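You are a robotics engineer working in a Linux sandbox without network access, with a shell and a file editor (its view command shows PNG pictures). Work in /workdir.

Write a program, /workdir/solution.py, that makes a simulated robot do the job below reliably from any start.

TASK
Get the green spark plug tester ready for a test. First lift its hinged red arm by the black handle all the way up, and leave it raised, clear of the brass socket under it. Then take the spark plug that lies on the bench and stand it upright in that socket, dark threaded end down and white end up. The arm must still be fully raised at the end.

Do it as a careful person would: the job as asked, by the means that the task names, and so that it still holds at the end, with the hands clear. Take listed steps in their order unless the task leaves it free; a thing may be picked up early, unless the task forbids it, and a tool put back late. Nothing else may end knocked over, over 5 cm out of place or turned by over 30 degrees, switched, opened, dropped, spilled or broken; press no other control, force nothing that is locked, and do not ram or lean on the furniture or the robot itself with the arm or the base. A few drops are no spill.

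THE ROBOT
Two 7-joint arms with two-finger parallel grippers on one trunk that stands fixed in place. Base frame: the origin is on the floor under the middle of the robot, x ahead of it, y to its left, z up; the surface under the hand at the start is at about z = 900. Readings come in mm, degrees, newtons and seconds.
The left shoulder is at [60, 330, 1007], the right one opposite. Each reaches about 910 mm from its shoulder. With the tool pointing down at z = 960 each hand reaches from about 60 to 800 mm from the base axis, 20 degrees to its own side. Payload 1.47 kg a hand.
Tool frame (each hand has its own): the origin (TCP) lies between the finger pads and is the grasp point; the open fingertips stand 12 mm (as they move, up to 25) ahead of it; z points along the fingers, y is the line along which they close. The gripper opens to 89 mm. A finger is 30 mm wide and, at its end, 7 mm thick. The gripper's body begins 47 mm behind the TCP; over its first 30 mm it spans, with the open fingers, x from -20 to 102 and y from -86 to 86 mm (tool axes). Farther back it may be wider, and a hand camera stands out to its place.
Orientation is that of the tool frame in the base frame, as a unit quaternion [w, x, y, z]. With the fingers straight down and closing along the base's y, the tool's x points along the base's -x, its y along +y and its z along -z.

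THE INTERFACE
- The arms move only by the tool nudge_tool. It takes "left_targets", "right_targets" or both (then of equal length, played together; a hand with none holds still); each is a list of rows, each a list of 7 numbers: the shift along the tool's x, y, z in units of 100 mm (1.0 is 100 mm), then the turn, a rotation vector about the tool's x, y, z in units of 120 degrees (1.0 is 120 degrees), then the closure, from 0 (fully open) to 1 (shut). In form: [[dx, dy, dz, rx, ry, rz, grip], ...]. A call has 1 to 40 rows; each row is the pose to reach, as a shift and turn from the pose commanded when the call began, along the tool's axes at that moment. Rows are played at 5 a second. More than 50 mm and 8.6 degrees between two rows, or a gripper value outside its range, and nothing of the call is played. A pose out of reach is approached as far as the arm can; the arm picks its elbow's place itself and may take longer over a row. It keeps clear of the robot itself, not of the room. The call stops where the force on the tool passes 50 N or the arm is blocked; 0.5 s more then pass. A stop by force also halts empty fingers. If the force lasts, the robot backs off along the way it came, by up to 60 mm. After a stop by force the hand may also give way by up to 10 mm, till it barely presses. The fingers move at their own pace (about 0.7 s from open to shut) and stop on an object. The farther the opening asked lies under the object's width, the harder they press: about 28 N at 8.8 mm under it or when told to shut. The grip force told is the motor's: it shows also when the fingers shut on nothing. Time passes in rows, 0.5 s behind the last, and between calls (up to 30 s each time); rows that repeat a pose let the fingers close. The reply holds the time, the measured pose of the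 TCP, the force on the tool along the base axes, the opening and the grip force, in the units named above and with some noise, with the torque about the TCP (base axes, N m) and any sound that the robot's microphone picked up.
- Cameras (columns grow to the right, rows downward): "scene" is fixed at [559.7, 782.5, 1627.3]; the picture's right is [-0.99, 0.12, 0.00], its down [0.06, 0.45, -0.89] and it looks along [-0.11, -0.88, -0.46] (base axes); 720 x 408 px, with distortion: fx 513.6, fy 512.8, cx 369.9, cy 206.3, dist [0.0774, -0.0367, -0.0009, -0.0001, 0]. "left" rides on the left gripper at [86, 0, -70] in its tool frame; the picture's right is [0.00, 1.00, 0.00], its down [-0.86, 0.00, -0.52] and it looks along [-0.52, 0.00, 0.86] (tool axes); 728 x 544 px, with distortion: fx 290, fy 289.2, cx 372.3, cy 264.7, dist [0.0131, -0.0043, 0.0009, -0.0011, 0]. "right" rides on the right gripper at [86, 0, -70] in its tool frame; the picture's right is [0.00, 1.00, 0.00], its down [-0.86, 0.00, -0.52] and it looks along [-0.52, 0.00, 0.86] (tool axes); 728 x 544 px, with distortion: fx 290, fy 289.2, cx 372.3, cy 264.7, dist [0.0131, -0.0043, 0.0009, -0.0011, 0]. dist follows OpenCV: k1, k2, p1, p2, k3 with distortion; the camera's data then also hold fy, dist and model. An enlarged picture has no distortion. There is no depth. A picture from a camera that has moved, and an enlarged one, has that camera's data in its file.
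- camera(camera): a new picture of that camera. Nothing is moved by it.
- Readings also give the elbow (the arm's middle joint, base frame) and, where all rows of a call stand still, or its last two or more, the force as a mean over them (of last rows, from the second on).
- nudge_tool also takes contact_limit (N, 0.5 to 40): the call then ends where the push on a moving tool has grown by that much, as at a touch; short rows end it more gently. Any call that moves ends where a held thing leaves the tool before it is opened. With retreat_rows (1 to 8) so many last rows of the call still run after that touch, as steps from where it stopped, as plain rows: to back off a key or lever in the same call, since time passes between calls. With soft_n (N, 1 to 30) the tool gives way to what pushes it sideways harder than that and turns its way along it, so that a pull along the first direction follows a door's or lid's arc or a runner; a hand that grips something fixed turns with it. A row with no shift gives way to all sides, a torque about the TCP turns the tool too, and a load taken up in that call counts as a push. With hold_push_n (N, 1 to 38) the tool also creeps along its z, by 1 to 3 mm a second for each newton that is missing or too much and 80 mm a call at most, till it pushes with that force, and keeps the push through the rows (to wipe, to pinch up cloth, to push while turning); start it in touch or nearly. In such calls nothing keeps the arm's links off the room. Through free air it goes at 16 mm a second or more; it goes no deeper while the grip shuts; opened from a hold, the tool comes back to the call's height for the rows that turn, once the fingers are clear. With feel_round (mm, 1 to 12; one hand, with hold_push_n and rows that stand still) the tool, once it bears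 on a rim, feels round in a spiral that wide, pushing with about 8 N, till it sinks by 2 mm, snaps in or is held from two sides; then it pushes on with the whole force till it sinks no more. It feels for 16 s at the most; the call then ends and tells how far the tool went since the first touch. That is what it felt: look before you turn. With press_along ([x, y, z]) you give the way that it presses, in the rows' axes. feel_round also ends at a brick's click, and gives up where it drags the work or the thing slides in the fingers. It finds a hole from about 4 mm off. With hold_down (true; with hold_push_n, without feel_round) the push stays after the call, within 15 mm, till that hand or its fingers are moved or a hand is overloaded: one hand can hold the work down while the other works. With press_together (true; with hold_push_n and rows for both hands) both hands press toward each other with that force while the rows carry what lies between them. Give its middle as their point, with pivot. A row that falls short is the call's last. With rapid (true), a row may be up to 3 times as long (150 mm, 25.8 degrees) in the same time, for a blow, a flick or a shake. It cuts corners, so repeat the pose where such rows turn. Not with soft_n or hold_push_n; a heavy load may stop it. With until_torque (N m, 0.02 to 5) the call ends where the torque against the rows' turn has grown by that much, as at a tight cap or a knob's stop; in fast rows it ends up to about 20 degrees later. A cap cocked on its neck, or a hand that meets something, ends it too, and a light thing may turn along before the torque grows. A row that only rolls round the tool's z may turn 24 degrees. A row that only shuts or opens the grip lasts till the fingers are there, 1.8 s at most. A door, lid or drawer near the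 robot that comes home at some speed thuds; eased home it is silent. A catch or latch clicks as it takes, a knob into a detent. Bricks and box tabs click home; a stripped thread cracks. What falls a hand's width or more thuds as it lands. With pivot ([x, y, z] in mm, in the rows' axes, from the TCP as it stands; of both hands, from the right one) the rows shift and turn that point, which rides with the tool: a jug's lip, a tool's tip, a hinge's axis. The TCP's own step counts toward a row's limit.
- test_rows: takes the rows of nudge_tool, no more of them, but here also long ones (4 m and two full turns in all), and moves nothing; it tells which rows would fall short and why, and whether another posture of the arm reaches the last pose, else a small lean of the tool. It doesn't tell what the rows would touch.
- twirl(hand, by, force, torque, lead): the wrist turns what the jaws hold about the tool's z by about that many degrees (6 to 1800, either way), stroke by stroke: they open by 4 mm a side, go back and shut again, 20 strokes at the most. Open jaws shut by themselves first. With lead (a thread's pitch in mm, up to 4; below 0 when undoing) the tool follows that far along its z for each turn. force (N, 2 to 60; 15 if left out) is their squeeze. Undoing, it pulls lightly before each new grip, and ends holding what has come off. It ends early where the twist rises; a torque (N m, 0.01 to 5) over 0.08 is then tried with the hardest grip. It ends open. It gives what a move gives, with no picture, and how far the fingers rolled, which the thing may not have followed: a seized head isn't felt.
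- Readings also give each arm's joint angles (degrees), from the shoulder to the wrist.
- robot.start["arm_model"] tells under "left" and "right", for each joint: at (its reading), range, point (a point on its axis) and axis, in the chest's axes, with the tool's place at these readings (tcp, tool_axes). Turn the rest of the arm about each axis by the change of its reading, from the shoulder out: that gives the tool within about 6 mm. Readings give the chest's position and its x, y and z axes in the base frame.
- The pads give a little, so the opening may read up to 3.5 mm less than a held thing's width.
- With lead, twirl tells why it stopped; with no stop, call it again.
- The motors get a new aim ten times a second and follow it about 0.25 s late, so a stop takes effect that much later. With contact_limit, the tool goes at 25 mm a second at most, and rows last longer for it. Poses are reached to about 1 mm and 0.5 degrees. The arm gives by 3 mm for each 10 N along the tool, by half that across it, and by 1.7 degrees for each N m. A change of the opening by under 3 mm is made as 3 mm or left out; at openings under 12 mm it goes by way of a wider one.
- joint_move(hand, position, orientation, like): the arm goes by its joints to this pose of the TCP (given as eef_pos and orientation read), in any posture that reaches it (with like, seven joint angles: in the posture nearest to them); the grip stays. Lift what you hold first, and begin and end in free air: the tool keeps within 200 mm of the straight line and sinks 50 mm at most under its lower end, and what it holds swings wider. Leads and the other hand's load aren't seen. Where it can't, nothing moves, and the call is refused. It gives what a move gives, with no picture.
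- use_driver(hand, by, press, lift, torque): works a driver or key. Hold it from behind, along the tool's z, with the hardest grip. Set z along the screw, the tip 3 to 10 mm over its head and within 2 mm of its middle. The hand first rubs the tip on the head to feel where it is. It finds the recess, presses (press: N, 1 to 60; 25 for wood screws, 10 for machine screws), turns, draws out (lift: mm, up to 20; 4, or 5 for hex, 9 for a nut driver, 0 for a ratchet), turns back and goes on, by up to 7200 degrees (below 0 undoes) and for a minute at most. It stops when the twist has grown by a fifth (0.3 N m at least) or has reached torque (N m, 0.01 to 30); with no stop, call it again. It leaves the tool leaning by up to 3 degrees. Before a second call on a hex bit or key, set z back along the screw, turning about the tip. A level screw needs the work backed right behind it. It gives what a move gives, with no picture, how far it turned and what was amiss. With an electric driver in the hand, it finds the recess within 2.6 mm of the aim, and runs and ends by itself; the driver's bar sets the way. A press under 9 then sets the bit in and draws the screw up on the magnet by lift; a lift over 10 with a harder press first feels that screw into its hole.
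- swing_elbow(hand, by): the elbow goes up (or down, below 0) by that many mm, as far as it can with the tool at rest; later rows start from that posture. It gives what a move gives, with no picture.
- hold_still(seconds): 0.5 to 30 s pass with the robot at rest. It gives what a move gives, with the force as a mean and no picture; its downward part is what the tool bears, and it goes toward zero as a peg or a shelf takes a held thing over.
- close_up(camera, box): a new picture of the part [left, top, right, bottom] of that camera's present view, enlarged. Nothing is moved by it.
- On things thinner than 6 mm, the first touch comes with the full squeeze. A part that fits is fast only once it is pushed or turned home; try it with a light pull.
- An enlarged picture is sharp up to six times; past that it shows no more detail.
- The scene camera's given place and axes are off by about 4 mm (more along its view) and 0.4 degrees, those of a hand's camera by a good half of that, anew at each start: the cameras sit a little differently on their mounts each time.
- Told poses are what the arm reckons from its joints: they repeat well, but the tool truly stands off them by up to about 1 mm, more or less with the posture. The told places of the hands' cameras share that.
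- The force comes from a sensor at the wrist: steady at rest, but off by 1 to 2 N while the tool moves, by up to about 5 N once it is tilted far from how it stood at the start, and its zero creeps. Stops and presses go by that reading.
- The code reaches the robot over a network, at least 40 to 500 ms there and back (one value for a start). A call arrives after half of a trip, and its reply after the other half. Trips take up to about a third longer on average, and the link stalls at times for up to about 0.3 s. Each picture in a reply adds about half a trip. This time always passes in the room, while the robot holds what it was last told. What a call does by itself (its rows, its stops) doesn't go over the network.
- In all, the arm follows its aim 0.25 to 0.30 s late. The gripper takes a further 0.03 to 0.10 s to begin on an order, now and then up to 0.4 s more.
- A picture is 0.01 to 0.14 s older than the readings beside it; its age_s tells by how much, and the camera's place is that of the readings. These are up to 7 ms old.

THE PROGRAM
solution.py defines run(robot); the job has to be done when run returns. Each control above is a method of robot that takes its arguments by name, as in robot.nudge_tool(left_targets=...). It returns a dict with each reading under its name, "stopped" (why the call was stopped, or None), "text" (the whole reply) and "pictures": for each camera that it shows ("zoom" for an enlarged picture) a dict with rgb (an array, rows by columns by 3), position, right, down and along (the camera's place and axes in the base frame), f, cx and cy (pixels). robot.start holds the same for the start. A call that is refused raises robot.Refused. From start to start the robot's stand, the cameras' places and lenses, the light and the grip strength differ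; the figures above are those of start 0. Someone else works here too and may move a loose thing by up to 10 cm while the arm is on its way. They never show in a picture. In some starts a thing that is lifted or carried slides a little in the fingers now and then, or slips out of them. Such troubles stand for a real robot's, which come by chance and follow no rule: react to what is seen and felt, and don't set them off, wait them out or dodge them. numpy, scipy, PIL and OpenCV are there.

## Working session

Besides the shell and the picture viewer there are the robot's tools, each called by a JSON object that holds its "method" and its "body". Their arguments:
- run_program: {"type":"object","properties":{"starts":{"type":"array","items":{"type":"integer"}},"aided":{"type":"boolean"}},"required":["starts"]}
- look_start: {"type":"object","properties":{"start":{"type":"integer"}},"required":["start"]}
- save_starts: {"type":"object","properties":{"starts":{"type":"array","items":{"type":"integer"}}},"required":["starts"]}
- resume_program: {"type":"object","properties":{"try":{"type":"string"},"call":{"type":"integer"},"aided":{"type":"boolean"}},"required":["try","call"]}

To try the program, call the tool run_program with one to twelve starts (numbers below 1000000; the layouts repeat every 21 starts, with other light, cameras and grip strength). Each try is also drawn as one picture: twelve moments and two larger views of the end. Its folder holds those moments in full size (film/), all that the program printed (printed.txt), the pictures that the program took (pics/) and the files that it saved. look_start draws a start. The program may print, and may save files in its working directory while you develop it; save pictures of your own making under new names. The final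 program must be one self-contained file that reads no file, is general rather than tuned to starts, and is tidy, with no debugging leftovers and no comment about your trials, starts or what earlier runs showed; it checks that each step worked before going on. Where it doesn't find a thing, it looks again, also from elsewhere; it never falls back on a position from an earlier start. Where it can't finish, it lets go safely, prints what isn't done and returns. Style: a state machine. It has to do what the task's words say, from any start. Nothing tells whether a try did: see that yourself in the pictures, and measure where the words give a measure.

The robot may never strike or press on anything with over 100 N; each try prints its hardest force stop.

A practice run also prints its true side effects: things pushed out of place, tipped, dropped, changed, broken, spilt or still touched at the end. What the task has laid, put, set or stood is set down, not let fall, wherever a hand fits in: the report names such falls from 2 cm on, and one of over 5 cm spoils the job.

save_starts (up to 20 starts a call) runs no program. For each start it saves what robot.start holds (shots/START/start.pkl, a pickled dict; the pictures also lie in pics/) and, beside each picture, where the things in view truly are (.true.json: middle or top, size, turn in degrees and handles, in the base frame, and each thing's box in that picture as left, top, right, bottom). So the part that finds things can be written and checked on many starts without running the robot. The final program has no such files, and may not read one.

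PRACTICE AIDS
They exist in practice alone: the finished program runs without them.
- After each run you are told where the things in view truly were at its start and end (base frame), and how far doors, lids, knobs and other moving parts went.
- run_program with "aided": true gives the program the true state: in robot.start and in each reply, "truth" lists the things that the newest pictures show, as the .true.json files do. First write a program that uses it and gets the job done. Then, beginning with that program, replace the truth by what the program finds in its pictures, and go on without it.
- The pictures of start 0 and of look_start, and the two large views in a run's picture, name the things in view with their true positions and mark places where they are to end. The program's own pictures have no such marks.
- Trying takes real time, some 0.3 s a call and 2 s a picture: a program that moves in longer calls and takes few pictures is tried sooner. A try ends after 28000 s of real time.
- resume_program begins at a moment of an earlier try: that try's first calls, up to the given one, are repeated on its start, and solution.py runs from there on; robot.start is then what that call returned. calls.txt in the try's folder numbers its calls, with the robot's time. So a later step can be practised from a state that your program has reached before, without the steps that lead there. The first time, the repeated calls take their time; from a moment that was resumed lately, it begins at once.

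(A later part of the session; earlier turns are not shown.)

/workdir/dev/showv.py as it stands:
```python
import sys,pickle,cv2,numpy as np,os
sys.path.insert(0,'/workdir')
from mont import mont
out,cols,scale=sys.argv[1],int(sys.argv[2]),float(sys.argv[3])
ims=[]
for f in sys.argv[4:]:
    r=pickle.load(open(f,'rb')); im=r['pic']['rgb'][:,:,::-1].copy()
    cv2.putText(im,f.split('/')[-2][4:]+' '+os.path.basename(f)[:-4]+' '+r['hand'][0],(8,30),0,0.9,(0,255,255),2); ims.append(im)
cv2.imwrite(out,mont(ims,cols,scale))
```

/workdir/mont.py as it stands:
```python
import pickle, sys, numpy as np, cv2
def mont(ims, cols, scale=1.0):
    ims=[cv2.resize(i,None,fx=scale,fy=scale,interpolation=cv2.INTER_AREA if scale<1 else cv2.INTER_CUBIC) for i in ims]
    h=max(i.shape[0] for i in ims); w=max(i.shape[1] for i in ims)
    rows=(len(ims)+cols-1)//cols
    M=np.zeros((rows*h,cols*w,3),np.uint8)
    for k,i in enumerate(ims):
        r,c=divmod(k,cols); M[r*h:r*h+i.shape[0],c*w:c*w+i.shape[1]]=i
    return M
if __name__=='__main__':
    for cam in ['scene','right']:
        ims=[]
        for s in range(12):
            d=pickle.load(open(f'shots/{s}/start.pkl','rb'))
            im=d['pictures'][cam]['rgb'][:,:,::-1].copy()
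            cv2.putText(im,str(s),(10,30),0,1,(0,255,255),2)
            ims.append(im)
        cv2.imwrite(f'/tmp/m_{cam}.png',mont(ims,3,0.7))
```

{"method": "run_program", "body": {"starts": [4,5,6,7,8,9,10,11], "aided": true}}

```text
start 4: the program ran to its end; ended at 95 s after 55 calls; force stops 0; side effects: none; picture: runs/009_start4/film.png
truly, at the start (base frame, mm): plug lead arm middle [792.0, 0.0, 1108.0], turned to -0.0 degrees (shut 0.0, open 95.0); spark plug middle [400.0, 40.0, 909.0], turned 0.0 degrees; plug tester socket top [770.0, 0.0, 1020.0], turned -90.0 degrees
truly, at the end (base frame, mm): plug lead arm middle [865.0, 0.0, 1177.0], turned to 94.9 degrees (shut 0.0, open 95.0); spark plug middle [770.0, 0.0, 1060.0], turned 20.0 degrees; plug tester socket top [770.0, 0.0, 1020.0], turned -90.0 degrees; spark test button middle [697.0, -70.0, 945.0], slid to -0.0 (shut 0.0, open 5.0); tail bulb middle [600.0, -200.0, 925.0], turned 0.0 degrees; plug blast button middle [697.0, 70.0, 945.0], slid to -0.0 (shut 0.0, open 5.0); bulb tester dial middle [706.0, -310.0, 955.0], turned to 0.0 degrees (shut 0.0, open 120.0); bolt middle [566.0, -241.0, 906.0], turned -16.0 degrees; amber bulb middle [600.0, -310.0, 925.0], turned 0.0 degrees; bulb test button middle [707.0, -410.0, 945.0], slid to -0.0 (shut 0.0, open 5.0); bolt middle [587.0, -379.0, 906.0], turned -40.0 degrees; spanner middle [1023.0, -150.0, 1207.0], turned 180.0 degrees; steel parts tray middle [600.0, 320.0, 910.0], turned -90.0 degrees; spanner middle [1023.0, -293.0, 1207.0], turned 180.0 degrees; tank sealer tin middle [873.0, 316.0, 1500.0], turned -83.0 degrees; carburettor middle [583.0, 581.0, 941.0], turned -91.0 degrees
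truly, parts that move: plug lead arm turns from 0 (shut) to 95 (open) degrees: -0 at the start, -0 to 95 on the way, 94.9 at the end; plug blast button slides from 0 (shut) to 5 (open) mm: -0 at the start, -0 to -0 on the way, -0 at the end; spark test button slides from 0 (shut) to 5 (open) mm: -0 at the start, -0 to -0 on the way, -0 at the end; bulb tester dial turns from 0 (shut) to 120 (open) degrees: 0 at the start, 0 to 0 on the way, 0 at the end; bulb test button slides from 0 (shut) to 5 (open) mm: -0 at the start, -0 to -0 on the way, -0 at the end
END tilt 0 redo 0

start 5: the program ran to its end; ended at 110 s after 73 calls; force stops 0; side effects: none; picture: runs/009_start5/film.png
truly, at the start (base frame, mm): plug lead arm middle [792.0, -50.0, 1108.0], turned to -0.0 degrees (shut 0.0, open 95.0); spark plug middle [400.0, -10.0, 909.0], turned 0.0 degrees; plug tester socket top [770.0, -50.0, 1020.0], turned -90.0 degrees
truly, at the end (base frame, mm): 
truly, parts that move: plug lead arm turns from 0 (shut) to 95 (open) degrees: -0 at the start, -0 to 95 on the way, 95 at the end; plug blast button slides from 0 (shut) to 5 (open) mm: -0 at the start, -0 to -0 on the way, -0 at the end; spark test button slides from 0 (shut) to 5 (open) mm: -0 at the start, -0 to -0 on the way, -0 at the end; bulb tester dial turns from 0 (shut) to 120 (open) degrees: 0 at the start, 0 to 0 on the way, 0 at the end; bulb test button slides from 0 (shut) to 5 (open) mm: -0 at the start, -0 to -0 on the way, -0 at the end
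LOST at [ 401.1    9.6 1036.5] 63.1
END tilt 180 redo 0

start 6: the program crashed; ended at 93 s after 56 calls; force stops 0; side effects: spark plug is still touched; picture: runs/009_start6/film.png
truly, at the start (base frame, mm): plug lead arm middle [742.0, 0.0, 1108.0], turned to -0.0 degrees (shut 0.0, open 95.0); spark plug middle [350.0, 40.0, 909.0], turned 0.0 degrees; plug tester socket top [720.0, 0.0, 1020.0], turned -90.0 degrees
truly, at the end (base frame, mm): plug lead arm middle [815.0, 0.0, 1177.0], turned to 95.0 degrees (shut 0.0, open 95.0); spark plug middle [318.0, 91.0, 1018.0], turned -180.0 degrees; plug tester socket top [720.0, 0.0, 1020.0], turned -90.0 degrees; plug blast button middle [647.0, 70.0, 945.0], slid to -0.0 (shut 0.0, open 5.0); steel parts tray middle [550.0, 320.0, 910.0], turned -90.0 degrees; spark test button middle [647.0, -70.0, 945.0], slid to -0.0 (shut 0.0, open 5.0); tail bulb middle [550.0, -200.0, 925.0], turned 0.0 degrees; bolt middle [516.0, -241.0, 906.0], turned -16.0 degrees; tank sealer tin middle [823.0, 316.0, 1500.0], turned -83.0 degrees; carburettor middle [533.0, 581.0, 941.0], turned -91.0 degrees; gearwheel middle [409.0, 556.0, 914.0], turned 107.0 degrees
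truly, parts that move: plug lead arm turns from 0 (shut) to 95 (open) degrees: -0 at the start, -0 to 95 on the way, 95 at the end; plug blast button slides from 0 (shut) to 5 (open) mm: -0 at the start, -0 to -0 on the way, -0 at the end; spark test button slides from 0 (shut) to 5 (open) mm: -0 at the start, -0 to -0 on the way, -0 at the end; bulb tester dial turns from 0 (shut) to 120 (open) degrees: 0 at the start, 0 to 0 on the way, 0 at the end; bulb test button slides from 0 (shut) to 5 (open) mm: -0 at the start, -0 to -0 on the way, -0 at the end
LOST at [ 351.2   61.  1028.9] 65.4
Traceback (most recent call last):
  File "solution.py", line 100, in run
    d.jump(W,S-R2[:,2]*200+[0,0,90],R2,D); d.look(W,'stage',S+[0,0,5],75);
    ~~~~~~^^^^^^^^^^^^^^^^^^^^^^^^^^^^^^^
  File "solution.py", line 44, in jump
    s.last=s.r.joint_move(hand=h,position=[float(v) for v in p],orientation=R2q(R),like=[float(v) for v in like]); s.log('jump',h)
           ~~~~~~~~~~~~~~^^^^^^^^^^^^^^^^^^^^^^^^^^^^^^^^^^^^^^^^^^^^^^^^^^^^^^^^^^^^^^^^^^^^^^^^^^^^^^^^^^^^^^^^
Refused: it found no way there; nothing moved

start 7: the program ran to its end; ended at 105 s after 55 calls; force stops 0; side effects: none; picture: runs/009_start7/film.png
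truly, at the start (base frame, mm): plug lead arm middle [792.0, 0.0, 1108.0], turned to -0.0 degrees (shut 0.0, open 95.0); spark plug middle [400.0, 40.0, 909.0], turned 0.0 degrees; plug tester socket top [770.0, 0.0, 1020.0], turned -90.0 degrees
truly, at the end (base frame, mm): plug lead arm middle [865.0, 0.0, 1177.0], turned to 95.0 degrees (shut 0.0, open 95.0); spark plug middle [770.0, 0.0, 1060.0], turned 20.0 degrees; plug tester socket top [770.0, 0.0, 1020.0], turned -90.0 degrees; spark test button middle [697.0, -70.0, 945.0], slid to -0.0 (shut 0.0, open 5.0); tail bulb middle [600.0, -200.0, 925.0], turned 0.0 degrees; plug blast button middle [697.0, 70.0, 945.0], slid to -0.0 (shut 0.0, open 5.0); bulb tester dial middle [706.0, -310.0, 955.0], turned to 0.0 degrees (shut 0.0, open 120.0); bolt middle [566.0, -241.0, 906.0], turned -16.0 degrees; amber bulb middle [600.0, -310.0, 925.0], turned 0.0 degrees; bulb test button middle [707.0, -410.0, 945.0], slid to -0.0 (shut 0.0, open 5.0); bolt middle [587.0, -379.0, 906.0], turned -40.0 degrees; spanner middle [1023.0, -150.0, 1207.0], turned 180.0 degrees; steel parts tray middle [600.0, 320.0, 910.0], turned -90.0 degrees; spanner middle [1023.0, -293.0, 1207.0], turned 180.0 degrees; tank sealer tin middle [873.0, 316.0, 1500.0], turned -83.0 degrees; carburettor middle [583.0, 581.0, 941.0], turned -91.0 degrees
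truly, parts that move: plug lead arm turns from 0 (shut) to 95 (open) degrees: -0 at the start, -0 to 95 on the way, 95 at the end; plug blast button slides from 0 (shut) to 5 (open) mm: -0 at the start, -0 to -0 on the way, -0 at the end; spark test button slides from 0 (shut) to 5 (open) mm: -0 at the start, -0 to -0 on the way, -0 at the end; bulb tester dial turns from 0 (shut) to 120 (open) degrees: 0 at the start, 0 to 0 on the way, 0 at the end; bulb test button slides from 0 (shut) to 5 (open) mm: -0 at the start, -0 to -0 on the way, -0 at the end
END tilt 0 redo 0

start 8: the program ran to its end; ended at 102 s after 55 calls; force stops 0; side effects: none; picture: runs/009_start8/film.png
truly, at the start (base frame, mm): plug lead arm middle [792.0, -50.0, 1108.0], turned to -0.0 degrees (shut 0.0, open 95.0); spark plug middle [400.0, -10.0, 909.0], turned 0.0 degrees; plug tester socket top [770.0, -50.0, 1020.0], turned -90.0 degrees
truly, at the end (base frame, mm): plug lead arm middle [865.0, -50.0, 1177.0], turned to 95.0 degrees (shut 0.0, open 95.0); spark plug middle [770.0, -50.0, 1060.0], turned 20.0 degrees; plug tester socket top [770.0, -50.0, 1020.0], turned -90.0 degrees; spark test button middle [697.0, -120.0, 945.0], slid to -0.0 (shut 0.0, open 5.0); tail bulb middle [600.0, -250.0, 925.0], turned 0.0 degrees; plug blast button middle [697.0, 20.0, 945.0], slid to -0.0 (shut 0.0, open 5.0); bulb tester dial middle [706.0, -360.0, 955.0], turned to 0.0 degrees (shut 0.0, open 120.0); bolt middle [566.0, -291.0, 906.0], turned -16.0 degrees; amber bulb middle [600.0, -360.0, 925.0], turned 0.0 degrees; bulb test button middle [707.0, -460.0, 945.0], slid to -0.0 (shut 0.0, open 5.0); bolt middle [587.0, -429.0, 906.0], turned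 -40.0 degrees; spanner middle [1023.0, -200.0, 1207.0], turned 180.0 degrees; steel parts tray middle [600.0, 270.0, 910.0], turned -90.0 degrees; spanner middle [1023.0, -343.0, 1207.0], turned 180.0 degrees; tank sealer tin middle [873.0, 266.0, 1500.0], turned -83.0 degrees; carburettor middle [583.0, 531.0, 941.0], turned -91.0 degrees
truly, parts that move: plug lead arm turns from 0 (shut) to 95 (open) degrees: -0 at the start, -0 to 95 on the way, 95 at the end; plug blast button slides from 0 (shut) to 5 (open) mm: -0 at the start, -0 to -0 on the way, -0 at the end; spark test button slides from 0 (shut) to 5 (open) mm: -0 at the start, -0 to -0 on the way, -0 at the end; bulb tester dial turns from 0 (shut) to 120 (open) degrees: 0 at the start, 0 to 0 on the way, 0 at the end; bulb test button slides from 0 (shut) to 5 (open) mm: -0 at the start, -0 to -0 on the way, -0 at the end
END tilt 0 redo 0

start 9: the program ran to its end; ended at 85 s after 55 calls; force stops 0; side effects: none; picture: runs/009_start9/film.png
truly, at the start (base frame, mm): plug lead arm middle [742.0, 0.0, 1108.0], turned to -0.0 degrees (shut 0.0, open 95.0); spark plug middle [350.0, 40.0, 909.0], turned 0.0 degrees; plug tester socket top [720.0, 0.0, 1020.0], turned -90.0 degrees
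truly, at the end (base frame, mm): plug lead arm middle [815.0, 0.0, 1177.0], turned to 95.0 degrees (shut 0.0, open 95.0); spark plug middle [720.0, 1.0, 1060.0], turned 21.0 degrees; plug tester socket top [720.0, 0.0, 1020.0], turned -90.0 degrees; spark test button middle [647.0, -70.0, 945.0], slid to -0.0 (shut 0.0, open 5.0); tail bulb middle [550.0, -200.0, 925.0], turned 0.0 degrees; plug blast button middle [647.0, 70.0, 945.0], slid to -0.0 (shut 0.0, open 5.0); bulb tester dial middle [656.0, -310.0, 955.0], turned to 0.0 degrees (shut 0.0, open 120.0); bolt middle [516.0, -241.0, 906.0], turned -16.0 degrees; amber bulb middle [550.0, -310.0, 925.0], turned 0.0 degrees; bulb test button middle [657.0, -410.0, 945.0], slid to -0.0 (shut 0.0, open 5.0); bolt middle [537.0, -379.0, 906.0], turned -40.0 degrees; spanner middle [973.0, -150.0, 1207.0], turned 180.0 degrees; steel parts tray middle [550.0, 320.0, 910.0], turned -90.0 degrees; spanner middle [973.0, -293.0, 1207.0], turned 180.0 degrees; tank sealer tin middle [823.0, 316.0, 1500.0], turned -83.0 degrees; carburettor middle [533.0, 581.0, 941.0], turned -91.0 degrees
truly, parts that move: plug lead arm turns from 0 (shut) to 95 (open) degrees: -0 at the start, -0 to 95 on the way, 95 at the end; plug blast button slides from 0 (shut) to 5 (open) mm: -0 at the start, -0 to -0 on the way, -0 at the end; spark test button slides from 0 (shut) to 5 (open) mm: -0 at the start, -0 to -0 on the way, -0 at the end; bulb tester dial turns from 0 (shut) to 120 (open) degrees: 0 at the start, 0 to 0 on the way, 0 at the end; bulb test button slides from 0 (shut) to 5 (open) mm: -0 at the start, -0 to -0 on the way, -0 at the end
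END tilt 0 redo 0

start 10: the program ran to its end; ended at 84 s after 55 calls; force stops 0; side effects: none; picture: runs/009_start10/film.png
truly, at the start (base frame, mm): plug lead arm middle [792.0, 0.0, 1108.0], turned to -0.0 degrees (shut 0.0, open 95.0); spark plug middle [400.0, 40.0, 909.0], turned 0.0 degrees; plug tester socket top [770.0, 0.0, 1020.0], turned -90.0 degrees
truly, at the end (base frame, mm): plug lead arm middle [865.0, 0.0, 1177.0], turned to 95.0 degrees (shut 0.0, open 95.0); spark plug middle [769.0, -1.0, 1060.0], turned 20.0 degrees; plug tester socket top [770.0, 0.0, 1020.0], turned -90.0 degrees; spark test button middle [697.0, -70.0, 945.0], slid to -0.0 (shut 0.0, open 5.0); tail bulb middle [600.0, -200.0, 925.0], turned 0.0 degrees; plug blast button middle [697.0, 70.0, 945.0], slid to -0.0 (shut 0.0, open 5.0); bulb tester dial middle [706.0, -310.0, 955.0], turned to 0.0 degrees (shut 0.0, open 120.0); bolt middle [566.0, -241.0, 906.0], turned -16.0 degrees; amber bulb middle [600.0, -310.0, 925.0], turned 0.0 degrees; bulb test button middle [707.0, -410.0, 945.0], slid to -0.0 (shut 0.0, open 5.0); bolt middle [587.0, -379.0, 906.0], turned -40.0 degrees; spanner middle [1023.0, -150.0, 1207.0], turned 180.0 degrees; steel parts tray middle [600.0, 320.0, 910.0], turned -90.0 degrees; spanner middle [1023.0, -293.0, 1207.0], turned 180.0 degrees; tank sealer tin middle [873.0, 316.0, 1500.0], turned -83.0 degrees; carburettor middle [583.0, 581.0, 941.0], turned -91.0 degrees
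truly, parts that move: plug lead arm turns from 0 (shut) to 95 (open) degrees: -0 at the start, -0 to 95 on the way, 95 at the end; plug blast button slides from 0 (shut) to 5 (open) mm: -0 at the start, -0 to -0 on the way, -0 at the end; spark test button slides from 0 (shut) to 5 (open) mm: -0 at the start, -0 to -0 on the way, -0 at the end; bulb tester dial turns from 0 (shut) to 120 (open) degrees: 0 at the start, 0 to 0 on the way, 0 at the end; bulb test button slides from 0 (shut) to 5 (open) mm: -0 at the start, -0 to -0 on the way, -0 at the end
END tilt 0 redo 0

start 11: the program ran to its end; ended at 92 s after 55 calls; force stops 0; side effects: none; picture: runs/009_start11/film.png
truly, at the start (base frame, mm): plug lead arm middle [792.0, -50.0, 1108.0], turned to -0.0 degrees (shut 0.0, open 95.0); spark plug middle [400.0, -10.0, 909.0], turned 0.0 degrees; plug tester socket top [770.0, -50.0, 1020.0], turned -90.0 degrees
truly, at the end (base frame, mm): plug lead arm middle [865.0, -50.0, 1177.0], turned to 95.0 degrees (shut 0.0, open 95.0); spark plug middle [771.0, -49.0, 1060.0], turned 25.0 degrees; plug tester socket top [770.0, -50.0, 1020.0], turned -90.0 degrees; spark test button middle [697.0, -120.0, 945.0], slid to -0.0 (shut 0.0, open 5.0); tail bulb middle [600.0, -250.0, 925.0], turned 0.0 degrees; plug blast button middle [697.0, 20.0, 945.0], slid to -0.0 (shut 0.0, open 5.0); bulb tester dial middle [706.0, -360.0, 955.0], turned to 0.0 degrees (shut 0.0, open 120.0); bolt middle [566.0, -291.0, 906.0], turned -16.0 degrees; amber bulb middle [600.0, -360.0, 925.0], turned 0.0 degrees; bulb test button middle [707.0, -460.0, 945.0], slid to -0.0 (shut 0.0, open 5.0); bolt middle [587.0, -429.0, 906.0], turned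 -40.0 degrees; spanner middle [1023.0, -200.0, 1207.0], turned 180.0 degrees; steel parts tray middle [600.0, 270.0, 910.0], turned -90.0 degrees; spanner middle [1023.0, -343.0, 1207.0], turned 180.0 degrees; tank sealer tin middle [873.0, 266.0, 1500.0], turned -83.0 degrees; carburettor middle [583.0, 531.0, 941.0], turned -91.0 degrees
truly, parts that move: plug lead arm turns from 0 (shut) to 95 (open) degrees: -0 at the start, -0 to 95 on the way, 95 at the end; plug blast button slides from 0 (shut) to 5 (open) mm: -0 at the start, -0 to -0 on the way, -0 at the end; spark test button slides from 0 (shut) to 5 (open) mm: -0 at the start, -0 to -0 on the way, -0 at the end; bulb tester dial turns from 0 (shut) to 120 (open) degrees: 0 at the start, 0 to 0 on the way, 0 at the end; bulb test button slides from 0 (shut) to 5 (open) mm: -0 at the start, -0 to -0 on the way, -0 at the end
END tilt 0 redo 0
```

```bash
cd /workdir; for s in 5 6; do grep -A14 "^off" runs/009_start$s/log.txt | head -15 | cut -c1-210; echo; done; for s in 4 7 8 9 10 11; do grep -A3 "^off" runs/009_start$s/log.txt | tail -3| cut -c1-170 | sed 's/F \[[^]]*\]//; s/q \[[^]]*\]//'; done; python3 dev/showv.py /tmp/a.png 4 0.5 runs/009_start5/v1[1-6]*.pkl runs/009_start6/v1[1]*.pkl runs/009_start4/v11*
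```

```text
off [-20.    0.8  17. ]
  63.1 go right p [401.1, 9.6, 1036.5] F [-0.2, 0.2, -0.3] gap 0.0 q [36, 0, 9, 105, 0, 74, -45] plug [490.0, 7.0, 914.0] -161.0 100 arm 95.0 stopped in row 6 (right hand): the held thing left the tool; the com
  66.7 go right p [400.9, 9.9, 1150.4] F [-0.4, -0.1, -0.1] gap 0.0 q [36, 3, 10, 83, 0, 94, -45] plug [516.0, 15.0, 909.0] 12.0 90 arm 95.0 
  67.6 go left p [520.1, 250.0, 1260.1] F [0.3, -0.2, 0.1] gap 88.8 q [-3, -35, -2, 137, 101, 46, -107] plug [516.0, 15.0, 909.0] 12.0 90 arm 95.0 
  70.2 jump right p [369.9, -49.8, 1240.2] F [-0.2, -0.1, -0.1] gap 0.0 q [32, -2, 9, 73, 0, 109, -138] plug [516.0, 15.0, 909.0] 12.0 90 arm 95.0 
  72.4 go right p [369.9, -49.7, 1240.2] F [-0.1, 0.1, 0.1] gap 88.8 q [32, -2, 9, 73, 0, 109, -138] plug [516.0, 15.0, 909.0] 12.0 90 arm 95.0 
  75.1 jump right p [524.5, -23.7, 1038.6] F [-0.3, 0.2, -0.2] gap 88.8 q [30, 16, 4, 85, -1, 79, -68] plug [516.0, 15.0, 909.0] 12.0 90 arm 95.0 
  77.2 go right p [511.8, 34.1, 969.2] F [-0.1, 0.0, -0.1] gap 44.4 q [34, 21, 6, 89, -2, 70, -62] plug [516.0, 15.0, 909.0] 12.0 90 arm 95.0 
  79.3 go right p [511.7, 34.2, 936.9] F [0.0, 0.3, -0.5] gap 44.4 q [34, 22, 6, 93, -2, 65, -62] plug [516.0, 15.0, 909.0] 12.0 90 arm 95.0 
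  81.9 go right p [512.1, 34.8, 922.8] F [-0.5, -0.2, 0.3] gap 44.4 q [34, 24, 6, 93, -3, 63, -61] plug [516.0, 15.0, 909.0] 12.0 90 arm 95.0 stopped in row 10 (right hand): the force on the tool changed by as 
  82.7 go right p [511.8, 34.6, 926.0] F [-0.3, 0.0, -0.1] gap 44.4 q [34, 23, 6, 93, -3, 64, -61] plug [516.0, 15.0, 909.0] 12.0 90 arm 95.0 
  84.1 go right p [512.3, 34.6, 924.5] F [-0.3, -0.4, -0.3] gap 20.7 q [34, 24, 6, 93, -3, 64, -61] plug [517.0, 15.0, 909.0] 12.0 90 arm 95.0 
off [-20.14887792   0.52222458  15.5       ]
  85.9 go right p [512.4, 34.7, 1034.8] F [-0.1, 0.2, -0.6] gap 20.7 q [34, 22, 7, 78, -3, 81, -62] plug [517.0, 15.0, 1019.0] 12.0 90 arm 95.0 
  89.2 jump right p [641.7, -203.4, 1109.4] F [-0.3, 0.3, -0.8] gap 20.7 q [-2, 1, -2, 125, 113, 62, -132] plug [652.0, -191.0, 1091.0] -100.0 180 arm 95.0 

off [-20.7   0.4  17.6]
  65.4 go right p [351.2, 61.0, 1028.9] F [-0.3, 0.1, 0.1] gap 0.0 q [46, 2, 7, 105, 0, 73, -37] plug [319.0, 92.0, 909.0] 175.0 93 arm 95.0 stopped in row 6 (right hand): the held thing left the tool; the comm
  69.1 go right p [351.0, 61.0, 1149.5] F [0.0, 0.4, -0.3] gap 0.0 q [46, 5, 8, 81, -1, 94, -36] plug [319.0, 92.0, 909.0] -179.0 90 arm 95.0 
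  70.0 go left p [470.0, 299.8, 1260.3] F [0.0, -0.2, -0.1] gap 88.8 q [-21, -44, -1, 143, 95, 62, -101] plug [319.0, 92.0, 909.0] -179.0 90 arm 95.0 
  72.9 jump right p [369.9, -50.9, 1239.9] F [-0.2, 0.3, -0.1] gap 0.0 q [37, -2, 4, 73, 0, 109, -138] plug [319.0, 92.0, 909.0] -179.0 90 arm 95.0 
  74.9 go right p [369.9, -50.7, 1239.7] F [-0.2, 0.1, 0.1] gap 88.8 q [37, -2, 4, 73, 0, 109, -138] plug [319.0, 92.0, 909.0] -179.0 90 arm 95.0 
  82.0 jump right p [318.6, 132.2, 1039.1] F [0.0, 0.0, -0.1] gap 88.8 q [60, 10, 0, 93, 0, 77, 150] plug [319.0, 92.0, 909.0] -179.0 90 arm 95.0 
  83.6 go right p [319.0, 71.0, 968.4] F [0.1, 0.1, 0.3] gap 44.3 q [58, 2, -1, 115, 0, 64, 146] plug [319.0, 92.0, 909.0] -179.0 90 arm 95.0 
  85.9 go right p [319.8, 72.6, 937.1] F [0.2, 0.2, 0.2] gap 44.3 q [58, 3, 0, 118, 0, 58, 147] plug [319.0, 92.0, 909.0] -179.0 90 arm 95.0 
  88.5 go right p [319.2, 72.9, 923.8] F [-0.2, -0.1, 0.7] gap 44.3 q [58, 4, 0, 119, 0, 56, 147] plug [319.0, 92.0, 909.0] -179.0 90 arm 95.0 stopped in row 10 (right hand): the force on the tool changed by as
  89.3 go right p [319.6, 73.0, 925.8] F [-0.1, 0.2, 0.2] gap 44.3 q [58, 4, 0, 119, 0, 57, 146] plug [319.0, 92.0, 909.0] -179.0 90 arm 95.0 
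  90.8 go right p [319.3, 72.8, 926.9] F [-0.1, 0.0, 0.1] gap 20.8 q [58, 4, 0, 119, 0, 57, 146] plug [319.0, 92.0, 909.0] -179.0 90 arm 95.0 
off [-19.20231147  -0.0351319   17.9       ]
  92.7 go right p [318.4, 72.0, 1035.6] F [-0.1, -0.1, -0.3] gap 20.8 q [57, 0, 1, 106, 0, 74, 146] plug [318.0, 91.0, 1018.0] -180.0 90 arm 95.0 

  68.4 go right p [400.7, 61.5, 1036.2]  gap 12.0  plug [401.0, 41.0, 1019.0] -1.0 90 arm 94.9 
  71.7 jump right p [641.7, -153.8, 1109.7]  gap 12.0  plug [653.0, -141.0, 1090.0] 20.0 0 arm 94.9 
  75.2 go left p [655.8, 96.2, 1130.6]  gap 88.8  plug [652.0, -140.0, 1090.0] 20.0 0 arm 94.9 
  74.6 go right p [399.0, 59.2, 1036.3]  gap 12.0  plug [399.0, 39.0, 1020.0] 0.0 90 arm 95.0 
  78.2 jump right p [641.7, -153.7, 1109.5]  gap 12.0  plug [652.0, -141.0, 1090.0] 20.0 0 arm 95.0 
  82.1 go left p [654.8, 97.0, 1131.2]  gap 88.8  plug [652.0, -140.0, 1090.0] 20.0 0 arm 95.0 
  73.1 go right p [400.7, 10.8, 1035.9]  gap 11.9  plug [401.0, -9.0, 1019.0] 0.0 90 arm 95.0 
  76.5 jump right p [641.8, -203.4, 1109.7]  gap 11.9  plug [653.0, -191.0, 1090.0] 20.0 0 arm 95.0 
  80.4 go left p [655.6, 46.3, 1130.6]  gap 88.8  plug [652.0, -191.0, 1090.0] 20.0 0 arm 95.0 
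  61.1 go right p [350.6, 59.4, 1036.1]  gap 11.9  plug [350.0, 40.0, 1018.0] 1.0 89 arm 95.0 
  64.4 jump right p [591.3, -153.4, 1110.1]  gap 11.9  plug [603.0, -139.0, 1091.0] 21.0 0 arm 95.0 
  67.3 go left p [605.1, 96.0, 1129.8]  gap 88.9  plug [603.0, -139.0, 1090.0] 21.0 0 arm 95.0 
  60.6 go right p [399.9, 59.6, 1036.3]  gap 11.8  plug [400.0, 39.0, 1019.0] 0.0 90 arm 95.0 
  63.9 jump right p [641.7, -153.3, 1110.2]  gap 11.8  plug [653.0, -140.0, 1090.0] 20.0 0 arm 95.0 
  66.7 go left p [655.6, 96.2, 1130.2]  gap 88.8  plug [653.0, -140.0, 1090.0] 20.0 0 arm 95.0 
  66.0 go right p [399.5, 9.5, 1037.2]  gap 11.9  plug [399.0, -10.0, 1019.0] -1.0 90 arm 95.0 
  69.3 jump right p [641.5, -204.1, 1109.4]  gap 11.9  plug [653.0, -190.0, 1089.0] 20.0 0 arm 95.0 
  72.6 go left p [654.8, 46.0, 1129.8]  gap 88.9  plug [653.0, -189.0, 1090.0] 20.0 0 arm 95.0 
```

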